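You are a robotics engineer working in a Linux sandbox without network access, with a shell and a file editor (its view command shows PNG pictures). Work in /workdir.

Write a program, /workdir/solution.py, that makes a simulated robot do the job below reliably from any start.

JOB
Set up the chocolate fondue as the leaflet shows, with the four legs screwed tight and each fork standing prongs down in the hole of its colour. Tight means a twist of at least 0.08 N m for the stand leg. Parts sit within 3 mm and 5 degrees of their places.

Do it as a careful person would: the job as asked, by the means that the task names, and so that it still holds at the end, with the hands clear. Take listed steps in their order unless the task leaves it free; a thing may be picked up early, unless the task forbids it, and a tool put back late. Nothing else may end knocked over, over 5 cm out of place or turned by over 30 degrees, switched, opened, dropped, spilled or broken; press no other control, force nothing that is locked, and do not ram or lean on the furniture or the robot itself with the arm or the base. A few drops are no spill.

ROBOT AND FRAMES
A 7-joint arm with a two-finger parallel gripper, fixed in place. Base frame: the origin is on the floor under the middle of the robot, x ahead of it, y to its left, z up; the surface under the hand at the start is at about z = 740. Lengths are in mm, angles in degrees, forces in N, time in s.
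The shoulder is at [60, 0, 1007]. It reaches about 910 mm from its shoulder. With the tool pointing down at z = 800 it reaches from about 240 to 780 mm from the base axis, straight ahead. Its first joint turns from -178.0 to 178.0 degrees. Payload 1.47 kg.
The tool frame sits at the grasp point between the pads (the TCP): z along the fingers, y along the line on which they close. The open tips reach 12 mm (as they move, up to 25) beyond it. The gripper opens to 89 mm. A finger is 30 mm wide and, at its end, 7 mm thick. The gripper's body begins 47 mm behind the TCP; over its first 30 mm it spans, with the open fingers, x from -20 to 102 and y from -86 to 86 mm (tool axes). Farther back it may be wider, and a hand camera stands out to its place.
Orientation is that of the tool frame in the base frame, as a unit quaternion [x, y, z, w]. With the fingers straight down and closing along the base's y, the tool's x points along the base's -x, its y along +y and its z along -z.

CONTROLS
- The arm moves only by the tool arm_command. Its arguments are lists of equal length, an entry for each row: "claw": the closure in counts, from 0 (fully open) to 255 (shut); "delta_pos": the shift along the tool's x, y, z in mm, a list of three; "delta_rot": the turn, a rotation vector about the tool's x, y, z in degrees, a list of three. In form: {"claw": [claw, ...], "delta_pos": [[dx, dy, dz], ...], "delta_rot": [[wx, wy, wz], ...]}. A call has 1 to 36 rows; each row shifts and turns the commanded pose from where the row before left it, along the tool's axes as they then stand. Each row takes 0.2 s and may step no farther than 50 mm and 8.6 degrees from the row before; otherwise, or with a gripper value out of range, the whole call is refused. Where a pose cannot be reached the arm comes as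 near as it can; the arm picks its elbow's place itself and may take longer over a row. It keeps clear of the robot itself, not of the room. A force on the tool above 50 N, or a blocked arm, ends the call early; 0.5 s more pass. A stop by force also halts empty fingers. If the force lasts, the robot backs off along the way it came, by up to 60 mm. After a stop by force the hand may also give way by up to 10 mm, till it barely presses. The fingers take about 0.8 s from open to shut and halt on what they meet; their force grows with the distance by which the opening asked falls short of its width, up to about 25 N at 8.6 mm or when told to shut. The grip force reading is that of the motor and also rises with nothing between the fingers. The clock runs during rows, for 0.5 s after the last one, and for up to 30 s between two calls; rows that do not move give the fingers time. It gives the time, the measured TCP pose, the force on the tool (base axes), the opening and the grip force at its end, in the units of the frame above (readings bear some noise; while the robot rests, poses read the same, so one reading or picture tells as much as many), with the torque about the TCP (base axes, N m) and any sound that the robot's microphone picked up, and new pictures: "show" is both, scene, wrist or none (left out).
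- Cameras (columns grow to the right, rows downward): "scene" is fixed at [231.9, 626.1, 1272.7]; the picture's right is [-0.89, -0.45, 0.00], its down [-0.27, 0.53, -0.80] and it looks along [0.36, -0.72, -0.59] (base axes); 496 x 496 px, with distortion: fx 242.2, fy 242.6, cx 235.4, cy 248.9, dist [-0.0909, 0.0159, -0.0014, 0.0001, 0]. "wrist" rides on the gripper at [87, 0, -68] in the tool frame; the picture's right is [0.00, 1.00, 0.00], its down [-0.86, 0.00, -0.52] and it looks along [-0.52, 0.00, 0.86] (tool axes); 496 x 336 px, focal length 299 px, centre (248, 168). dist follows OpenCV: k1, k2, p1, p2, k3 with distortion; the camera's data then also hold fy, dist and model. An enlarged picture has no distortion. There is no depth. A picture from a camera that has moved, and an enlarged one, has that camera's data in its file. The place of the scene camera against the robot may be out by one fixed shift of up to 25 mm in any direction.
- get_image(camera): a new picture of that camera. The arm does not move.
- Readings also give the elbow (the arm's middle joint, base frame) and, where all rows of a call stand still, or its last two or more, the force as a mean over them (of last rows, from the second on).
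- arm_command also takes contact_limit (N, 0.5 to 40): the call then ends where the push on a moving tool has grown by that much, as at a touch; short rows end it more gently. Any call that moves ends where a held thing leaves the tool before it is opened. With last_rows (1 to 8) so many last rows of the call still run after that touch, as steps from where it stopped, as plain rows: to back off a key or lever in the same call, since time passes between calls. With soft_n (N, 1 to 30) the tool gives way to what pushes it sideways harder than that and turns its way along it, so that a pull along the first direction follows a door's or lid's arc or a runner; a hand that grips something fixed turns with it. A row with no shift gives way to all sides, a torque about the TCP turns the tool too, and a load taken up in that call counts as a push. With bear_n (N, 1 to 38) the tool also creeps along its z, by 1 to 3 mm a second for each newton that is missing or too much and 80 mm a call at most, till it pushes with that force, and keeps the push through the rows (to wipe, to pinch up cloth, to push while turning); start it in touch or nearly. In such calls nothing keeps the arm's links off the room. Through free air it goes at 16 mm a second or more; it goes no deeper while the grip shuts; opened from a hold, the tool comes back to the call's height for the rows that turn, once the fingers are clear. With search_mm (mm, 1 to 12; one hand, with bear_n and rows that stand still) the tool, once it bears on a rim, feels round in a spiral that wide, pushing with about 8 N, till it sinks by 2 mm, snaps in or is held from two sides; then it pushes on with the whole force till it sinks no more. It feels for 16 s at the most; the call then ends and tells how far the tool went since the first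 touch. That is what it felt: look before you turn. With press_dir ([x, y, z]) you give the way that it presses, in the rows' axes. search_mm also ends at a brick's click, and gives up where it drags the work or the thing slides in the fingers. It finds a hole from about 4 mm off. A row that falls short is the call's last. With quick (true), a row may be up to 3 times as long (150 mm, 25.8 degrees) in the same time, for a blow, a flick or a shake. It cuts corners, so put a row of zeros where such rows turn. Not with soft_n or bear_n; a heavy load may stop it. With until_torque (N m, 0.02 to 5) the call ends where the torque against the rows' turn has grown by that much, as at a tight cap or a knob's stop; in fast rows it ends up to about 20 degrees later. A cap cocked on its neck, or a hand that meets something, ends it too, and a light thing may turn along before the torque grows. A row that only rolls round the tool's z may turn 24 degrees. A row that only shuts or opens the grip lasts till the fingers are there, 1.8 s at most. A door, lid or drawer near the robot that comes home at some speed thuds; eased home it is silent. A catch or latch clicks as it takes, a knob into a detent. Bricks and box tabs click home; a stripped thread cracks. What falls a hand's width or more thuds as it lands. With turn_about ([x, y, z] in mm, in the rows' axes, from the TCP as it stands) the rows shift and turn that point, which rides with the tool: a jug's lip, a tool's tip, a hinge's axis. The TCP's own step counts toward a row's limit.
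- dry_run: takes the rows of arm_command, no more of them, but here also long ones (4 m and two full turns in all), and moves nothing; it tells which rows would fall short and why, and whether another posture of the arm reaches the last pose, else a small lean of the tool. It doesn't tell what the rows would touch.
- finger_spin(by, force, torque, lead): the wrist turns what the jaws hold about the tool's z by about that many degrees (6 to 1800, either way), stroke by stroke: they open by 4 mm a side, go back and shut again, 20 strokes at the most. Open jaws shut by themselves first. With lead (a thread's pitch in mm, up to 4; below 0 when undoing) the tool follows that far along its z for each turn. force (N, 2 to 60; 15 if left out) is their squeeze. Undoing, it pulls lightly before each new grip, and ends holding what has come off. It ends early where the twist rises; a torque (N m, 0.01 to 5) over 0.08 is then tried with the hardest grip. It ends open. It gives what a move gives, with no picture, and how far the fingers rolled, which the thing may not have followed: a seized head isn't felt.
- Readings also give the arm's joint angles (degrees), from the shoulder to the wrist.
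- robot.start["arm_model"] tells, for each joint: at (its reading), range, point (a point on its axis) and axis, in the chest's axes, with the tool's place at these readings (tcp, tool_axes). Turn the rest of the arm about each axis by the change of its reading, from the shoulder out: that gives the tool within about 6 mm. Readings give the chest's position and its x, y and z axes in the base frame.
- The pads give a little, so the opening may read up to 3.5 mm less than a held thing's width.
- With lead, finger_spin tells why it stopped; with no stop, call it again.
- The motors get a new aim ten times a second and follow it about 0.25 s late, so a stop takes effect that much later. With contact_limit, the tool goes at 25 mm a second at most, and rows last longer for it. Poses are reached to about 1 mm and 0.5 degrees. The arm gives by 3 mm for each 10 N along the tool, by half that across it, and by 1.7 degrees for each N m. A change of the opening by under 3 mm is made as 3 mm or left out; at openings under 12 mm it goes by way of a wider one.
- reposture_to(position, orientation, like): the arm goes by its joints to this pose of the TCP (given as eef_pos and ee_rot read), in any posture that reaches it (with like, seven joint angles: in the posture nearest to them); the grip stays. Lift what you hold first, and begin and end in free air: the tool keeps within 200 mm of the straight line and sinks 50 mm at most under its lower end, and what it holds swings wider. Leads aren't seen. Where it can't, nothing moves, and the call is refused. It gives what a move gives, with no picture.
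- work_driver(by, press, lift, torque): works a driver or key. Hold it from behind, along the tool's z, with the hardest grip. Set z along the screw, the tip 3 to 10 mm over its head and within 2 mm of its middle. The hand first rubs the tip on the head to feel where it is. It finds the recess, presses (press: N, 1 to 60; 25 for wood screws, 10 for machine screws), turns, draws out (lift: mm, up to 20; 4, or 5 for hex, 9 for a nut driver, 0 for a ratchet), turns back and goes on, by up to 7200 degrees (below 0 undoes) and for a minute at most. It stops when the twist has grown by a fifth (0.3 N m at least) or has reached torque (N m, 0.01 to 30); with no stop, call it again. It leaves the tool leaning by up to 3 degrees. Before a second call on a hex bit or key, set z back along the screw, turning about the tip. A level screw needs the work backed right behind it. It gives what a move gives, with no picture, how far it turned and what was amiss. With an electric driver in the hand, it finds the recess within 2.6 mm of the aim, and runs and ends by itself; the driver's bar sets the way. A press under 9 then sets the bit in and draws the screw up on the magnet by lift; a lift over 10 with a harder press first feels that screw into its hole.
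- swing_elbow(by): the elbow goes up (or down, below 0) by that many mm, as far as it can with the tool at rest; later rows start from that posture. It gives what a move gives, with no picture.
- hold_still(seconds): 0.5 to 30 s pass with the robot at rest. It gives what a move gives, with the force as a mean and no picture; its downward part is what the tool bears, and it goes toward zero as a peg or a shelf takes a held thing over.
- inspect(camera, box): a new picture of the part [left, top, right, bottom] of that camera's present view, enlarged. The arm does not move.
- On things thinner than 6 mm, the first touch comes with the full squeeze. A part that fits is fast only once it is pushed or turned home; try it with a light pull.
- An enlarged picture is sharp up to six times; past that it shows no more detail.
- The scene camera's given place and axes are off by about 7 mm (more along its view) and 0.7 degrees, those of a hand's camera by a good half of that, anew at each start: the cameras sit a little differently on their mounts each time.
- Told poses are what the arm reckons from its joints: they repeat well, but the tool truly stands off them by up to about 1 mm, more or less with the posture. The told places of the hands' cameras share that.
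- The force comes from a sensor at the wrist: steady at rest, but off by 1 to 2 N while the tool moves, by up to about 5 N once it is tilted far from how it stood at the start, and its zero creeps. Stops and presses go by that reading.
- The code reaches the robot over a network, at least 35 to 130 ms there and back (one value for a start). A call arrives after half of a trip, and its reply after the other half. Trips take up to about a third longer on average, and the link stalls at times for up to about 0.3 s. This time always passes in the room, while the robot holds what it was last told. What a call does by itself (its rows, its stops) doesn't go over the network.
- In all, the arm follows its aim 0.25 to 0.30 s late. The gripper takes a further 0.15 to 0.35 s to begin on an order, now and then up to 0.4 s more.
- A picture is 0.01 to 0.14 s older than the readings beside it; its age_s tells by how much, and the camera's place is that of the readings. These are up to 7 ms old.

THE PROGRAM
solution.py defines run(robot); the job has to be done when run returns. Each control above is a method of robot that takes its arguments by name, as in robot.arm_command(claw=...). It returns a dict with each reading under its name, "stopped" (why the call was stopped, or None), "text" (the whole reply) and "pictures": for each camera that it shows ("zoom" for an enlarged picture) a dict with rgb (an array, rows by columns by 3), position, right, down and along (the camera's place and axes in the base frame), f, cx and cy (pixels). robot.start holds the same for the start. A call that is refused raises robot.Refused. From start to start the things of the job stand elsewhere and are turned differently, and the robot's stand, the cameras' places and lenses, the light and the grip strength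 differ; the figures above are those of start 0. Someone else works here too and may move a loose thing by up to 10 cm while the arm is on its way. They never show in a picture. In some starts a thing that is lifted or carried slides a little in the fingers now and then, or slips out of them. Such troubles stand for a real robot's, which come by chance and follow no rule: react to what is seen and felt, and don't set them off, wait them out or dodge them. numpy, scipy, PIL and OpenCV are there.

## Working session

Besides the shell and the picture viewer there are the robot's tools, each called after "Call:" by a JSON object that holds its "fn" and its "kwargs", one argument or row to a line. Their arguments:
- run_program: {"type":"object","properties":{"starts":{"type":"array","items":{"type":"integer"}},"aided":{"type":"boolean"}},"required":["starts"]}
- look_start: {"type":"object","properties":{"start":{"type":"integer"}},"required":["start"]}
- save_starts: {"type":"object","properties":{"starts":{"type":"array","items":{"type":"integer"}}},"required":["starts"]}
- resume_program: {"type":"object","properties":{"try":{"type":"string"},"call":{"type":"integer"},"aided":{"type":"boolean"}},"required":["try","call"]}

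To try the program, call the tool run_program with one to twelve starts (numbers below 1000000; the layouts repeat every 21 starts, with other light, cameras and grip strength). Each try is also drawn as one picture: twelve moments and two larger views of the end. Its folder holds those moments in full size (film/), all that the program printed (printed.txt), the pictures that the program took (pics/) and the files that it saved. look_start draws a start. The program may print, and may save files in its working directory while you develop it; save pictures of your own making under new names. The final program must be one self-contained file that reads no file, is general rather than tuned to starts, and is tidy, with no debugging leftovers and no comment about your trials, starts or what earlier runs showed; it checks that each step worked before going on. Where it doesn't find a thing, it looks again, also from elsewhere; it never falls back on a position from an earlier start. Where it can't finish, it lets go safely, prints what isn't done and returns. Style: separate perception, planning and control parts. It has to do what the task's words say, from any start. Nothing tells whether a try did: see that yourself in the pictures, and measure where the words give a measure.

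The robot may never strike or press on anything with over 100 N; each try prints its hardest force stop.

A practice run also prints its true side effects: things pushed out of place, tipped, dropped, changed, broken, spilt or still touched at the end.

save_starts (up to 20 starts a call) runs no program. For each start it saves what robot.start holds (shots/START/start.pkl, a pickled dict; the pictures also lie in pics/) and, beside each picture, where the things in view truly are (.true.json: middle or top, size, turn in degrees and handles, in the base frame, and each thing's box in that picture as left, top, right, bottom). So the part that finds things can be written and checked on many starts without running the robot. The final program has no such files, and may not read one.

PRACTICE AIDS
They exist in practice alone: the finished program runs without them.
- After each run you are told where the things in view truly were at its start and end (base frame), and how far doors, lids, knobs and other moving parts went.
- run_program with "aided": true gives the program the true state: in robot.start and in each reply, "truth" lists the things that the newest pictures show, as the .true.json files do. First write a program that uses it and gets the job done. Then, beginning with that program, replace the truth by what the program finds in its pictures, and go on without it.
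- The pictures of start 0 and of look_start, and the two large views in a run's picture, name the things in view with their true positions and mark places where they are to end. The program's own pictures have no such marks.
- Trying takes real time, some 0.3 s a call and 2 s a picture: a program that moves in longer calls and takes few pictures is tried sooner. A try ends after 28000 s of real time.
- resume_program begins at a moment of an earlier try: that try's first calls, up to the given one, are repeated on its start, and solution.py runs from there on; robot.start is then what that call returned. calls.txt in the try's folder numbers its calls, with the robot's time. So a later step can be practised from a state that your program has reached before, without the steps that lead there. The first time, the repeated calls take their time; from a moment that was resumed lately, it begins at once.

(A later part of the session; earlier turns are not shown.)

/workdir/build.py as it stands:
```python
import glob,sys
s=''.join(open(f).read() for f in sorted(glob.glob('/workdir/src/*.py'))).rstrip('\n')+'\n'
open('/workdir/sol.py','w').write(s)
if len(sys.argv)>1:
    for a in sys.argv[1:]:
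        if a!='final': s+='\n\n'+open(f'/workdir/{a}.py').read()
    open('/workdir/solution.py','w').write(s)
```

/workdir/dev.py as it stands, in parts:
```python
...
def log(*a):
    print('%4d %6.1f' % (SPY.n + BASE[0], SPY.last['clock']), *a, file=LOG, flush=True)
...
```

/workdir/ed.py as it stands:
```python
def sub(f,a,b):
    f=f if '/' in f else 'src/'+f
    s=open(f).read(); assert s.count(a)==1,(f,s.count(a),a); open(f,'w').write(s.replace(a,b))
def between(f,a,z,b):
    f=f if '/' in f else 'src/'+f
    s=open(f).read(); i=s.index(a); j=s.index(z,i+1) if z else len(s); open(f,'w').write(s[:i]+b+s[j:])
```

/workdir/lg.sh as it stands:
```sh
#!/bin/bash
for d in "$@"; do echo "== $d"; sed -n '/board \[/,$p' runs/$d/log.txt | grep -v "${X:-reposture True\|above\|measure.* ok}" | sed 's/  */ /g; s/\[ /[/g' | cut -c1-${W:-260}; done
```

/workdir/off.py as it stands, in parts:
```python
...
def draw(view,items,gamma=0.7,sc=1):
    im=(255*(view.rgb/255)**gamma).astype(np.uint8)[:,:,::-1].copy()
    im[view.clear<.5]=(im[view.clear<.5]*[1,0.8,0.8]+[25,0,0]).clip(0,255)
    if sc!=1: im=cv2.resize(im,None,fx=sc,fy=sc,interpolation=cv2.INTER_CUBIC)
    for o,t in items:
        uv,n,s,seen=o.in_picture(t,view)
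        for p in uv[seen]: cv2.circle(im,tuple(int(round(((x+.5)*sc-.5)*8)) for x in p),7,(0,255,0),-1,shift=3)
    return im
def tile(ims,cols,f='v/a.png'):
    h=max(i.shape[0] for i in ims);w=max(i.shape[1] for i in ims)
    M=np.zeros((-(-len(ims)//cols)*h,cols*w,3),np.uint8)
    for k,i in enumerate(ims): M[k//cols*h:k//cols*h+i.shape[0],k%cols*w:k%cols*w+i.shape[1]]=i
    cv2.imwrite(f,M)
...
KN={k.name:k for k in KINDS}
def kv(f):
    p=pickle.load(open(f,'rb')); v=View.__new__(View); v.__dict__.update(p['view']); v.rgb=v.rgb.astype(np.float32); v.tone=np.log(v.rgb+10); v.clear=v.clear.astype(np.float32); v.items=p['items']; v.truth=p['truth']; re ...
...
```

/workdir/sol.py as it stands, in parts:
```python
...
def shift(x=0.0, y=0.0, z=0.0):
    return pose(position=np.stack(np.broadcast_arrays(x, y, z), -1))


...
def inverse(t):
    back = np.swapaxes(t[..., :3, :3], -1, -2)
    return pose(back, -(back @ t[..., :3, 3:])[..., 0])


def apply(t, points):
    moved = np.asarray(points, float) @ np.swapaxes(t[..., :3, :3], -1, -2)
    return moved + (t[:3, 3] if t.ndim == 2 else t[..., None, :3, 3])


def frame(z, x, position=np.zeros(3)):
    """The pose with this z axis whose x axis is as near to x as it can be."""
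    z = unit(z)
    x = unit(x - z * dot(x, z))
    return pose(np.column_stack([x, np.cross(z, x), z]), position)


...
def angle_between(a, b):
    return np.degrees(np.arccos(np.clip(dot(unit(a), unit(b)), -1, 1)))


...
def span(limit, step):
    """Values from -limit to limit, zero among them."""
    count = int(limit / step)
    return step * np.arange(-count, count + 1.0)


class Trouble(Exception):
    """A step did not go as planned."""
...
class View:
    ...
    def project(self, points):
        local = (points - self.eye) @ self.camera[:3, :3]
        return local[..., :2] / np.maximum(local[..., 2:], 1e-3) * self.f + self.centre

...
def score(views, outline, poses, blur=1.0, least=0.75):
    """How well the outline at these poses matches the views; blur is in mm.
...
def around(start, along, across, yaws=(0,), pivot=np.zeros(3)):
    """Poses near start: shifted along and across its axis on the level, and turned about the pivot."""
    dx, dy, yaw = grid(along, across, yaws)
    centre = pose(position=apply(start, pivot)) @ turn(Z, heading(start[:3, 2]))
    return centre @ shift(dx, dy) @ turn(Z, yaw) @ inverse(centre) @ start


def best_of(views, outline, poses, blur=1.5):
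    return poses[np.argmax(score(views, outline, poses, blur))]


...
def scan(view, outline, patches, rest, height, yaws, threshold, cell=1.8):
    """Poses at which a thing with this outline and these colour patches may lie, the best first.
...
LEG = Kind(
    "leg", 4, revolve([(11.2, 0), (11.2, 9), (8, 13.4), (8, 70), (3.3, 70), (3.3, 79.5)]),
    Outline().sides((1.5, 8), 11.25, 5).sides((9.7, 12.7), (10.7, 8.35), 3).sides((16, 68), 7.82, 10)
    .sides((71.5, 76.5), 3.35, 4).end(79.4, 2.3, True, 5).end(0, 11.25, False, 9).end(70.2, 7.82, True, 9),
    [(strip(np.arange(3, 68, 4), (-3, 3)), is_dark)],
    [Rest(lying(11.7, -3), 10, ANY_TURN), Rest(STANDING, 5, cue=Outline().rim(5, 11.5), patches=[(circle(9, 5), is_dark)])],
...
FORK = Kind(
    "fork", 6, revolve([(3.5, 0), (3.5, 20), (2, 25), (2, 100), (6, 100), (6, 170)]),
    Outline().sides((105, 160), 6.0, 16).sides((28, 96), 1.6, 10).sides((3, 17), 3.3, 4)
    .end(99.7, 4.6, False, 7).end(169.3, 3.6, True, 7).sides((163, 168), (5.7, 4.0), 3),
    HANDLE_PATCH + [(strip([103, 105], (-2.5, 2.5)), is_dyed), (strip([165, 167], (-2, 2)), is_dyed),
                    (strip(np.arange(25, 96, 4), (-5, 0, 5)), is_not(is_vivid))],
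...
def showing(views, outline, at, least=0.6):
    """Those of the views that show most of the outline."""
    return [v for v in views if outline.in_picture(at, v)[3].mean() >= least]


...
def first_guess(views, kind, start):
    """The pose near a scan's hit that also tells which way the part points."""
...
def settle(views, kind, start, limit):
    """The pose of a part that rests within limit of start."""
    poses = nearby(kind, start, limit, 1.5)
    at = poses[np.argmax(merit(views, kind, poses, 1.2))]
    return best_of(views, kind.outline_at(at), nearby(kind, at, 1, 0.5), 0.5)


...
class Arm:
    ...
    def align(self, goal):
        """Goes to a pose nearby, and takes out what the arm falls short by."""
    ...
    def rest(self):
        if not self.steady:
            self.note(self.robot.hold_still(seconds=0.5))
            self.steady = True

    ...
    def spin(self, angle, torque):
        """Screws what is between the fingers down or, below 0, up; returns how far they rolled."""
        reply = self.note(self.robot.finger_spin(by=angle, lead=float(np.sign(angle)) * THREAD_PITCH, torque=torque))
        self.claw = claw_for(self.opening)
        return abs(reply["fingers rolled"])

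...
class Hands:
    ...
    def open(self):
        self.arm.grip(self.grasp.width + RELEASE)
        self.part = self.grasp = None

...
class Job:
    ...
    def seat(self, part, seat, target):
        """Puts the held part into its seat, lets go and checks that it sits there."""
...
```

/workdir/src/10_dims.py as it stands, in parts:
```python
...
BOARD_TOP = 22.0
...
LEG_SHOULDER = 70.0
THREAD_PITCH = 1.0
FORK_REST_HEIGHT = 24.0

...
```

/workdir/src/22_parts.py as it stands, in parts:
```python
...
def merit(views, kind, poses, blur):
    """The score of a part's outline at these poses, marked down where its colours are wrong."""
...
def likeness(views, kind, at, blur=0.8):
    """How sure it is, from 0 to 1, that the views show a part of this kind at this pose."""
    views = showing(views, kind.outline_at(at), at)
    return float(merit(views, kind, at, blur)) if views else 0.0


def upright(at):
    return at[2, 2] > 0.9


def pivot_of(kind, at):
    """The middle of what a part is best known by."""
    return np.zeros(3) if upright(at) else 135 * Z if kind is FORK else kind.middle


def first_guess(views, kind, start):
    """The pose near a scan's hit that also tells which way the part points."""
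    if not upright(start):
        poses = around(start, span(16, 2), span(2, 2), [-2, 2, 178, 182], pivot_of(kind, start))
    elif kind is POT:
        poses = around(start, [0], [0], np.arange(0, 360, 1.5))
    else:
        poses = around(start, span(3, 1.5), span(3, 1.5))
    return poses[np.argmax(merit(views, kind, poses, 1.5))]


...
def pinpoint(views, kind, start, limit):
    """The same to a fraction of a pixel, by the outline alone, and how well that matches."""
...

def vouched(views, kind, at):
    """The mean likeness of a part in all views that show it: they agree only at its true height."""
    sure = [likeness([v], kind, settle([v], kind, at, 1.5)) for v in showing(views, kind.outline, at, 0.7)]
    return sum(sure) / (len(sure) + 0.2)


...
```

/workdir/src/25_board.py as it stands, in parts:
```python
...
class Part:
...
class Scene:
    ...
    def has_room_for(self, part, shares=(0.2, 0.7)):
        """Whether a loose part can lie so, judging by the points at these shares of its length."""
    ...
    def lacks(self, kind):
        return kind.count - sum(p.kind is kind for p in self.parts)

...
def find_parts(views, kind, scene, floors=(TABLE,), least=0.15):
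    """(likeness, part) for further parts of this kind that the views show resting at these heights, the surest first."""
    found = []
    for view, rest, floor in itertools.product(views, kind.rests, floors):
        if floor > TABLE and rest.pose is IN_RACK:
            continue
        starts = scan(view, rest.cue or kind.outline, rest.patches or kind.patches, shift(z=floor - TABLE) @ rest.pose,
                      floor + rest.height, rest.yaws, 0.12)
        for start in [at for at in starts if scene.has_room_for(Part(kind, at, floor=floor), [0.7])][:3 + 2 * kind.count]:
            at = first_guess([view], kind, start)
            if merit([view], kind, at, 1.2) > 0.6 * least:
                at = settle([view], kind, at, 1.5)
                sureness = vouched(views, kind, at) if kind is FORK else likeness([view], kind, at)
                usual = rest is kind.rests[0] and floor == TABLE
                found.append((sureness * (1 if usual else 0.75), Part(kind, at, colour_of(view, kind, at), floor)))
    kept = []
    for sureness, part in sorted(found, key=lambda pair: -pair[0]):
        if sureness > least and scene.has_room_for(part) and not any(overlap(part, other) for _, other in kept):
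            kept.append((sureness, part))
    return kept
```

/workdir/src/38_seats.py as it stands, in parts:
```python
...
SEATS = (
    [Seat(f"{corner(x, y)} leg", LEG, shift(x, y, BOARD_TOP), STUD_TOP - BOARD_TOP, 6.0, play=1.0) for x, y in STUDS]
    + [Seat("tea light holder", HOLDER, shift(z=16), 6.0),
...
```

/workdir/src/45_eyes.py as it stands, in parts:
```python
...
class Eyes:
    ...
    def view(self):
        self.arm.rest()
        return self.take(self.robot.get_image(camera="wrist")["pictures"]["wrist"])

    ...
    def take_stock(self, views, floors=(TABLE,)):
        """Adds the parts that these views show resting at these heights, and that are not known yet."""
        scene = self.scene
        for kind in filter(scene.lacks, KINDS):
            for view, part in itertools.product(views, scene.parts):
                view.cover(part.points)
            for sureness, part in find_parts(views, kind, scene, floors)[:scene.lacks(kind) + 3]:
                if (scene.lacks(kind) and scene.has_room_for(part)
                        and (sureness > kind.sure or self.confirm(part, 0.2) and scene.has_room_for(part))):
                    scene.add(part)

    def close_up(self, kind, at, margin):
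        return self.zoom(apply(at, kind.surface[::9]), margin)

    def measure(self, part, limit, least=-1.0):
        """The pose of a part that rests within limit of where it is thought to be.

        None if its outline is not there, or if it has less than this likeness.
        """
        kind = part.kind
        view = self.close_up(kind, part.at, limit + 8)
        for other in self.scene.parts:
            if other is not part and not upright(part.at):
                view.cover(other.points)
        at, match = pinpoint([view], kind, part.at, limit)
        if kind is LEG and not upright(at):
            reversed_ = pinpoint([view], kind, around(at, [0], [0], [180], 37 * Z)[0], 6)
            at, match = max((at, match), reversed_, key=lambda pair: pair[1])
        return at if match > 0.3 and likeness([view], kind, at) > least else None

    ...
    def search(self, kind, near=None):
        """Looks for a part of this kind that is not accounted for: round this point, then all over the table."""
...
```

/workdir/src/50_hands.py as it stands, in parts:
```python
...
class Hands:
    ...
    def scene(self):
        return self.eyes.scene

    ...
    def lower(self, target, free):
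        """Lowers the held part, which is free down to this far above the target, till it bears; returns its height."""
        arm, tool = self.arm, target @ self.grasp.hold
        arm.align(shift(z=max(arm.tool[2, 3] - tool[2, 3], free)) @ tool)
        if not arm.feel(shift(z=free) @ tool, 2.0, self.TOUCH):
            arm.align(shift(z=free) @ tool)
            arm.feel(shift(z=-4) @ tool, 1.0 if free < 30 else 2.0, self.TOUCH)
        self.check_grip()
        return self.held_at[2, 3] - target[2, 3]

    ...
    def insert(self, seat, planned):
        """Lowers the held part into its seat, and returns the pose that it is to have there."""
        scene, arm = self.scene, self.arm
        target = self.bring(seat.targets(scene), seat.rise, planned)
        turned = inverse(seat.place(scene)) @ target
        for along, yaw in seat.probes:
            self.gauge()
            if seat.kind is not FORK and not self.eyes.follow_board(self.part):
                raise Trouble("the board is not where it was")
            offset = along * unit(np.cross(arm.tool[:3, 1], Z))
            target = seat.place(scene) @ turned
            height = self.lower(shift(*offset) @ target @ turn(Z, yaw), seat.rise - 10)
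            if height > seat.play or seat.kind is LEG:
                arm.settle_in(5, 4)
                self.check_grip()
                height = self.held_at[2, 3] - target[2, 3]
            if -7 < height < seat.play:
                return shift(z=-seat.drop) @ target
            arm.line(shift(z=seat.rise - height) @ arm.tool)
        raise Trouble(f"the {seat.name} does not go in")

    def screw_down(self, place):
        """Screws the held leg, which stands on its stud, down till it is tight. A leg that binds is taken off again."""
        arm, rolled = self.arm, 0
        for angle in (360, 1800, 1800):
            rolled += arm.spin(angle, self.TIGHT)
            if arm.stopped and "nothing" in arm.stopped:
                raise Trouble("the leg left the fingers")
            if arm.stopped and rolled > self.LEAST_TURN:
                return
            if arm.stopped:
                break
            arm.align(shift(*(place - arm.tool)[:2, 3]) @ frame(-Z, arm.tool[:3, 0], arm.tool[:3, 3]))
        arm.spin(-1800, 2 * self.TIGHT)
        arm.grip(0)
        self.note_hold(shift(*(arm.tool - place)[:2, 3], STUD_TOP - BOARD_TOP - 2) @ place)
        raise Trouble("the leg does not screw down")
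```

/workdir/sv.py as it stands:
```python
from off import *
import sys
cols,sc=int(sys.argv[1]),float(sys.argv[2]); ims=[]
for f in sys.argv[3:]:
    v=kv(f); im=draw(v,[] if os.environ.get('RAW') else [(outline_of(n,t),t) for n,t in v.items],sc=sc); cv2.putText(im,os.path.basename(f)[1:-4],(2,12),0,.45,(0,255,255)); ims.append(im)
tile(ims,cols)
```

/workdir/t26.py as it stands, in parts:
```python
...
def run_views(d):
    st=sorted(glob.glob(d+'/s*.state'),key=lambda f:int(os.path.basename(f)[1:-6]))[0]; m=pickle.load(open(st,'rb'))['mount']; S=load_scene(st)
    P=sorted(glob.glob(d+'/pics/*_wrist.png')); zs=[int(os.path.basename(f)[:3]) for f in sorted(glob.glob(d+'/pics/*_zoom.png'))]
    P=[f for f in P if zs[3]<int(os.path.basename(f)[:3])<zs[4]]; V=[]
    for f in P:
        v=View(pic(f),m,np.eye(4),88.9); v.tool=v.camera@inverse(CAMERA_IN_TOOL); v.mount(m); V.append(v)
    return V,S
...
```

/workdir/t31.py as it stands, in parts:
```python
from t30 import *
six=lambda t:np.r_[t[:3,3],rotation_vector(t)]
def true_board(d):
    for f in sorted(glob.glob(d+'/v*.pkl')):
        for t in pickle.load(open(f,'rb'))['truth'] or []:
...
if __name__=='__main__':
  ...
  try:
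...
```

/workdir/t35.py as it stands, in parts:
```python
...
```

```bash
cd /workdir; W=420 X="reposture True\|above" ./lg.sh 020_start106 | tail -n 22 | sed 's/mean force[^;]*; //; s/ft_torque[^;]*; //'; W=420 ./lg.sh 020_start117 | grep -A8 "lowered" | tail -n 12 | sed 's/mean force[^;]*; //; s/ft_torque[^;]*; //'; grep "board \[" runs/020_*/log.txt | cut -c1-150
```

```text
 91 182.3 measure leg ok 0.47 L0.35 [691.9 -136.3 749.6] moved [-0.9 0.6 0. ] 0.0 v013
 99 192.5 gripped w16.0 [-1.6 0.7 0.3] [0.2 0.1 0.7] 0.46 v014
 103 205.3 in_hand w16.0 [-3.1 -0. 0.5] [0. -0. 0.] 0.10 0.34 v015 
 110 214.7 lowered -3.7 FREE [128. 53. -2. 90. -65. 93. 145.]
 116 226.4 measure leg ok 0.64 L0.66 [-24.3 533.9 779.8] moved [-1. -0.7 0. ] 0.0 v016
 116 226.4 plan leg c3 w16 h46 ln90 sk0 cam+0 tilt0 END [99. 18. 0. 108. -0. 54. -0.] cpu 45
 122 235.5 measure leg ok 0.57 L0.49 [-24.3 534.1 779.8] moved [0. 0.2 0. ] 0.0 v017
 130 245.7 gripped w16.0 [-0.6 -0.3 -0. ] [0. 0. 0.] 0.27 v018
 133 254.1 in_hand w16.0 [-0. 0.3 0.1] [-0.4 -0. -0. ] 0.36 0.39 v019 
 134 254.1 track [-0.9 -0.1] -0.01 s0.57 n266 v020
 142 265.2 lowered -2.7 FREE [53. 38. -17. 86. 13. 57. -12.]
 143 275.1 > arm_command {'bear_n': 5, 'search_mm': 4} | gripper_width: 16.0 ; the tool went since the first touch: [-1.7, -1.1, 0.0] ; stopped in row 3: it sank and bears again, or is held from two sides; the commanded pose is now the measured one
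 143 275.1 settled [-1.6 -1. 0.2]
 144 293.9 > finger_spin {'by': 360, 'lead': 1.0, 'torque': 0.16} | gripper_width: 24.8 ; fingers rolled: 360.0 ; strokes: 3
 144 293.9 spun [0.1 0.7 -1.1] [66. 42. -34. 86. 26. 59. 161.]
 146 354.8 > finger_spin {'by': 1800, 'lead': 1.0, 'torque': 0.16} | gripper_width: 24.8 ; fingers rolled: 900.0 ; strokes: 6
 146 354.8 spun [-1.2 -0.9 -2. ] [57. 39. -23. 87. 17. 57. 166.]
 148 396.2 > finger_spin {'by': 1800, 'lead': 1.0, 'torque': 0.16} | gripper_width: 25.2 ; fingers rolled: 182.0 ; strokes: 5 ; stopped: the twist at the wrist rose to the torque asked for
 148 396.2 spun [0.2 -0.1 0. ] [33. 38. 9. 86. -7. 57. 15.]
 155 404.4 track [-0.2 -0.6] 0.15 s0.55 n516 v021
 156 404.4 on_seat leg [0.2 0.2 0.8] [0.1 -0.2 -0. ] 0.72 ['v022', 'v023'] 
 156 404.4 END {} 0 cpu 46
 124 227.5 gripped w15.6 [-0.8 -0.8 0. ] [0. 0. 0.] 0.29 v015
 127 234.8 in_hand w15.6 [0. -0.5 0.5] [-0.2 0. 0. ] 0.32 0.33 v016 
 128 234.8 track [-0.6 0.4] 0.01 s0.60 n270 v017
 138 248.4 lowered -2.6 touch [-7. 36. 11. 88. -8. 56. 7.]
 139 259.2 > arm_command {'bear_n': 5, 'search_mm': 4} | gripper_width: 15.6 ; the tool went since the first touch: [-1.4, -0.8, -0.1] ; stopped in row 3: it sank and bears again, or is held from two sides; the commanded pose is now the measured one
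 139 259.2 settled [-1.4 -1.2 0.1]
 140 278.4 > finger_spin {'by': 360, 'lead': 1.0, 'torque': 0.16} | gripper_width: 24.8 ; fingers rolled: 360.0 ; strokes: 3
 140 278.4 spun [1.3 0.3 -1.9] [22. 38. -26. 89. 19. 56. 171.]
 143 340.1 > finger_spin {'by': 1800, 'lead': 1.0, 'torque': 0.16} | gripper_width: 24.8 ; fingers rolled: 900.0 ; strokes: 6
 143 340.1 spun [0.5 -2.2 -4.4] [25. 40. -31. 88. 23. 58. 169.]
 145 374.3 > finger_spin {'by': 1800, 'lead': 1.0, 'torque': 0.16} | gripper_width: 24.8 ; fingers rolled: 192.0 ; strokes: 4 ; stopped: the twist at the wrist rose to the torque asked for
 145 374.3 spun [1.4 -1.3 -1. ] [20. 38. -23. 89. 17. 56. 130.]
runs/020_start106/log.txt:  81  166.2 board [537.9 344.4 740.6   0.    0.   44.5] mount [ 0.8 -4.2 11.   0.1 -0.3  0.1] [('fork', 1), ('leg', 1)]
runs/020_start117/log.txt:  61  128.4 board [634.1 -18.5 740.3   0.    0.    0. ] mount [-1.7 -4.8  8.6  0.4 -0.   0.4] []
```

```bash
cd /workdir && python3 sv.py 4 0.66 runs/020_start106/v01[3-5]_* runs/020_start106/v01[89]_*  runs/020_start106/v00[1-3]_*; W=150 X=reposture ./lg.sh 020_start106 | head -3; head -14 runs/020_start106/log.txt | grep measure | sed 's/  */ /g' | cut -c1-110; python3 t35.py 020_start106
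```

```text
== 020_start106
 81 166.2 board [537.9 344.4 740.6 0. 0. 44.5] mount [0.8 -4.2 11. 0.1 -0.3 0.1] [('fork', 1), ('leg', 1)]
 82 167.2 STATE ==== back left leg
 55 109.6 measure fork NO 0.18 L0.17 [383.9 487.7 764. ] moved [0. 0. 0.] 0.0 v001
 58 116.5 measure fork NO 0.17 L0.16 [914.8 104.9 764. ] moved [0. 0. 0.] 0.0 v002
 63 136.7 measure leg ok 0.60 L0.55 [720.4 56.7 749.6] moved [0.7 0.3 0. ] 0.0 v003
 66 140.6 measure leg ok 0.66 L0.65 [ 692.8 -136.9 749.6] moved [ 0.7 -0.2 0. ] 0.0 v004
 69 147.9 measure leg NO 0.20 L0.12 [439.6 515.3 749.6] moved [0. 0. 0.] 0.0 v005
 72 151.1 measure leg NO 0.01 L0.01 [360.1 430.6 749.6] moved [0. 0. 0.] 0.0 v006
 75 157.8 measure leg ok 0.60 L0.62 [925.4 145.9 749.6] moved [-0.3 -2. 0. ] 0.2 v007
 78 162.5 measure leg NO 0.13 L0.14 [696.7 389.8 749.6] moved [0. 0. 0.] 0.0 v008
 81 166.2 measure leg NO 0.04 L0.01 [550.2 484.1 749.6] moved [0. 0. 0.] 0.0 v009
 86 173.1 measure leg ok 0.55 L0.41 [721.1 57. 749.6] moved [0.3 0.4 0. ] -0.5 v011
020_start106  pot:63,21?,16? lid:79 ing:64,16?,15? ish:71,70,69,64 der:62,22?,21?,20? ght:87,16?,15? ork:60,58,57,55,51,49?,17?,15? leg:47,39,32?,32,31?,28?,23?[448. 519. 750.][391. 463. 750.][697. 390. 750.][550. 484. 750.] 28s
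```

View /workdir/v/a.png

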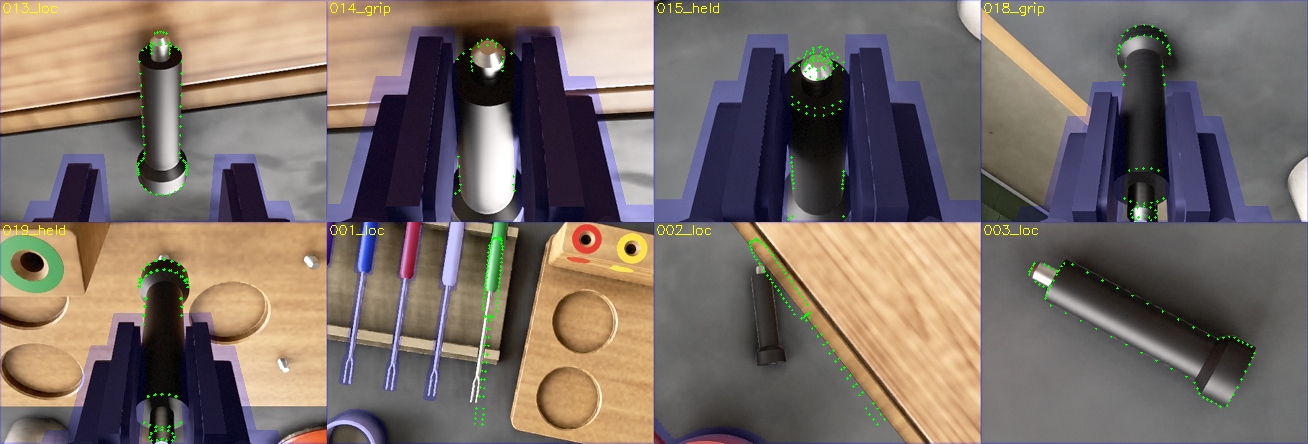

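```bash
cd /workdir && python3 - <<'E'
from t31 import *
V,S=run_views('runs/020_start106')
tile([draw(v,[(p.kind.outline,p.at) for p in S.parts if p.kind in(LEG,FORK)],sc=.66) for v in V],4)
E
```

```text
(no output)
```

View /workdir/v/a.png

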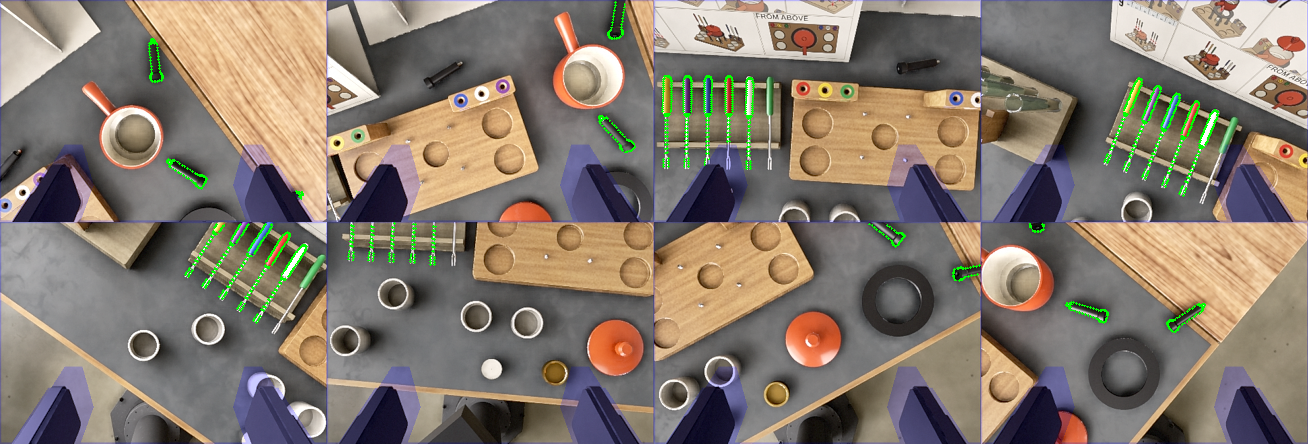

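```bash
cd /workdir && cat > /tmp/p1.py <<'E'
from ed import *
sub('22_parts.py','def vouched(','''def measured(view, kind, start, limit):
    """The same from one close view. A rod that lies may be farther off along its axis, or the other way round."""
    starts = [start]
    for yaw in () if upright(start) else (0, 180):
        poses = around(start, span(30, 2), span(limit, 1.5), yaw + span(9, 3), pivot_of(kind, start))
        starts.append(best_of([view], kind.outline, poses))
    found = [pinpoint([view], kind, at, 3 if i else limit) for i, at in enumerate(starts)]
    return max(found, key=lambda pair: pair[1])


def vouched(''')
between('45_eyes.py','        at, match = pinpoint([view], kind, part.at, limit)','        return at if match','''        at, match = measured(view, kind, part.at, limit)
''')
sub('45_eyes.py','view = self.close_up(kind, part.at, limit + 8)','view = self.close_up(kind, part.at, limit + (8 if upright(part.at) else 16))')
E
python3 /tmp/p1.py; python3 build.py dev e6; cat > t36.py <<'E'
from t31 import *
import re
n=0;t0=time.time(); D=[]
for d in sys.argv[1:]:
    for l in open(d+'/log.txt'):
        m=re.search(r'measure (leg|fork) (ok|NO) (\S+) .* (v\d+)',l)
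        if not m: continue
        v=kv(glob.glob(d+'/'+m[4]+'_*')[0]); k=KN[m[1]]; at=v.items[0][1]
        if upright(at): continue
        r,s=measured(v,k,at,6); n+=1; mv=np.linalg.norm(apply(r,k.middle)-apply(at,k.middle)); fl=angle_between(r[:3,2],at[:3,2])
        if (s>.3 and (m[2]=='NO' or mv>1.5 or fl>3)): print(d[-3:],m[4],k.name,m[2],m[3],'-> %.2f L%.2f mv %.0f %.0f'%(s,likeness([v],k,r),mv,fl),end=' | ')
print(n,(time.time()-t0)/n)
E
python3 t36.py runs/020_start106 runs/018_start{107,111,105,121}; python3 sv.py 1 1 runs/020_start106/v008*
```

```text
106 v001 fork NO 0.18 -> 0.61 L0.68 mv 23 3 | 106 v002 fork NO 0.17 -> 0.41 L0.03 mv 30 4 | 106 v008 leg NO 0.13 -> 0.80 L0.78 mv 18 4 | 111 v035 leg ok 0.49 -> 0.44 L0.44 mv 2 0 | 107 0.2562317692230795
```

View /workdir/v/a.png

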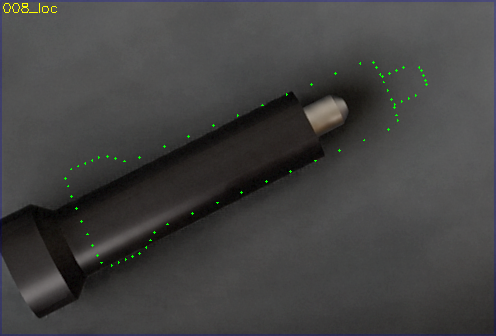

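```bash
cd /workdir && python3 - <<'E'
from t31 import *
V,S=run_views('runs/020_start106')
for f,k in (('v008',LEG),('v001',FORK)):
  v=kv(glob.glob('runs/020_start106/%s*'%f)[0]); at=measured(v,k,v.items[0][1],6)[0]; rest=k.rests[0]; pv=pivot_of(k,at)
  for v in showing(V,k.outline,at):
    a=settle([v],k,at,3); r=scan(v,rest.cue or k.outline,rest.patches or k.patches,rest.pose,740+rest.height,rest.yaws,.12); d=[np.linalg.norm(apply(t,pv)-apply(at,pv)) for t in r]
    print(k.name,'%.2f L%.2f'%(score([v],k.outline,a,.8),likeness([v],k,a)),(a-at)[:2,3],len(r),[(i,int(x),int(angle_between(r[i][:3,2],at[:3,2])),np.linalg.norm(apply(first_guess([v],k,r[i]),pv)-apply(at,pv)).round()) for i,x in enumerate(d) if x<35],S.has_room_for(Part(k,a)),apply(inverse(S.board),apply(a,np.outer([.2,.7],k.box[1,2]*Z)))[:,:2].ravel())
print([(apply(inverse(S.board),inverse(b)[:3,3])[:2]) for b,_ in S.footprints])
E
```

```text
leg 0.27 L0.19 [-2.   -0.43] 85 [(9, 8, 170, np.float64(21.0)), (10, 23, 8, np.float64(19.0)), (12, 7, 16, np.float64(4.0)), (68, 29, 78, np.float64(33.0))] True [133.5  -37.15 144.23 -75.37]
leg 0.49 L0.49 [0.07 0.14] 118 [(1, 7, 169, np.float64(6.0))] True [134.98 -38.31 144.71 -76.79]
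leg 0.44 L0.26 [ 0.24 -0.56] 146 [(0, 3, 1, np.float64(2.0)), (88, 31, 173, np.float64(23.0))] True [134.61 -38.93 144.34 -77.41]
fork 0.66 L0.52 [-0.03  0.71] 73 [(0, 33, 2, np.float64(22.0))] True [-37.58 212.37  47.3  216.79]
fork 0.60 L0.57 [ 0.37 -0.34] 67 [(22, 2, 2, np.float64(1.0)), (26, 30, 2, np.float64(23.0))] True [-38.03 211.35  46.85 215.76]
fork 0.54 L0.54 [1.72 1.14] 51 [] True [-36.03 211.45  48.85 215.87]
[array([135.81, 284.11]), array([ 243.01, -149.84]), array([-131.28,  502.  ]), array([-305.05,  -12.08])]
```

```bash
cd /workdir && cat > /tmp/p1.py <<'E'
from ed import *
sub('22_parts.py','poses = around(start, span(16, 2), span(2, 2), [-2, 2, 178, 182], pivot_of(kind, start))','''along, yaws = (span(21, 3), span(10, 5)) if kind is LEG else (span(36, 3), span(2, 2))
        poses = around(start, along, span(3, 3), np.r_[yaws, yaws + 180], pivot_of(kind, start))''')
sub('25_board.py','''            if merit([view], kind, at, 1.2) > 0.6 * least:
                at = settle([view], kind, at, 1.5)''','''            if merit([view], kind, at, 1.5) > 0.5 * least:
                at = settle([view], kind, at, 1.5 if upright(at) else 3)''')
E
python3 /tmp/p1.py; python3 build.py dev e6; export OMP_NUM_THREADS=1 OPENBLAS_NUM_THREADS=1; (python3 t35.py 020_start106 018_start{110,107} & python3 t35.py 018_start{111,121} 020_start117; wait) | sed 's/ pot.*ork:/ ork:/'
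```

```text
020_start106  ork:60,58,57,55,52,50?,20?,17?,17? leg:47,41,32?,32,28?,22?,20?[448. 519. 750.][696. 390. 750.][680. 529. 750.][366. 442. 750.] 36s
018_start111  ork:62,59,59,56,54,53,29?,15? leg:52,44,43,38,32?,24?,22?[700.  35. 750.][232. 356. 750.][497. 255. 750.] 38s
018_start110  ork:58,57,57,55,52,51,31?,31?,30? leg:53,48,34,26?,23?,23?,22?[571. 390. 750.][677. 386. 750.][ 37. 683. 750.][536. 669. 750.] 39s
018_start121  ork:59,57,56,53,50,48,22?,22?,17? leg:45,35,35,28?,27,23?,21?[481. 578. 750.][680. 276. 750.][426. 591. 750.] 38s
018_start107  ork:59,58,56,56,52,51,18?,17?,16? leg:56,43,42,40,21?,21?,20?[532. 499. 750.][754. -49. 750.][818.  66. 750.] 37s
020_start117  ork:61,58,56,52,49,49,22?,16? leg:54,51,42,42,21?,20?,20?[851. -17. 750.][476. 571. 750.][592. 455. 750.] 36s
```

```bash
cd /workdir && python3 - <<'E'
from t31 import *
V,S=run_views('runs/020_start106'); k=LEG
v=kv(glob.glob('runs/020_start106/v008*')[0]); at=measured(v,k,v.items[0][1],6)[0]; rest=k.rests[0]; pv=pivot_of(k,at); print(apply(at,pv))
ims=[]
for v in showing(V,k.outline,at):
    r=scan(v,rest.cue or k.outline,rest.patches or k.patches,rest.pose,740+rest.height,rest.yaws,.12); r=[t for t in r if np.linalg.norm(apply(t,pv)-apply(at,pv))<25][0]
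    g=first_guess([v],k,r); s=settle([v],k,g,3)
    print([(apply(t,pv)[:2].round(),int(angle_between(t[:3,2],at[:3,2])),'%.2f'%merit([v],k,t,1.5)) for t in (r,g,s,at)],S.has_room_for(Part(k,r),[.7]),S.has_room_for(Part(k,s)))
    uv=v.project(apply(at,LEG.middle)); ims+=[cv2.getRectSubPix(draw(v,it,sc=2),(200,200),tuple(map(float,2*uv))) for it in ([],[(LEG.outline,s)])]
tile(ims,6)
E
```

```text
[681.16 398.79 749.62]
[(array([686., 392.]), 170, '0.12'), (array([696., 391.]), 3, '0.24'), (array([697., 390.]), 3, '0.28'), (array([681., 399.]), 0, '0.20')] True True
[(array([675., 394.]), 169, '0.14'), (array([687., 388.]), 3, '0.16'), (array([685., 387.]), 2, '0.17'), (array([681., 399.]), 0, '0.41')] True True
[(array([684., 397.]), 1, '0.25'), (array([687., 395.]), 1, '0.27'), (array([682., 398.]), 0, '0.28'), (array([681., 399.]), 0, '0.24')] True True
```

```bash
cd /workdir && cat > /tmp/p1.py <<'E'
from ed import *
sub('45_eyes.py','[:scene.lacks(kind) + 3]','[:scene.lacks(kind) + 4]')
sub('38_seats.py','STUD_TOP - BOARD_TOP, 6.0, play=1.0)','STUD_TOP - BOARD_TOP, THREAD_LENGTH, play=1.8)')
sub('10_dims.py','THREAD_PITCH = 1.0\n','THREAD_PITCH, THREAD_LENGTH = 1.0, 4.0\n')
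sub('50_hands.py','shift(z=-4) @ tool','shift(z=-9) @ tool')
sub('50_hands.py','if height > seat.play or seat.kind is LEG:','if height > seat.play - 0.5:')
sub('50_hands.py','STUD_TOP - BOARD_TOP - 2) @ place','THREAD_LENGTH) @ place')
between('50_hands.py','        for angle in (360, 1800, 1800):','        arm.spin(-1800','''        for angle in (360, 1800, 1800, 1800):
            arm.align(shift(*(place - arm.tool)[:2, 3]) @ frame(-Z, arm.tool[:3, 0], arm.tool[:3, 3]) if rolled else arm.tool)
            rolled += arm.spin(angle, self.TIGHT)
            if arm.stopped and "nothing" in arm.stopped:
                raise Trouble("the leg left the fingers")
            if arm.stopped and rolled > self.LEAST_TURN:
                return
            if arm.stopped:
                break
''')
E
python3 /tmp/p1.py; python3 build.py dev e6
```

```text
(no output)
```

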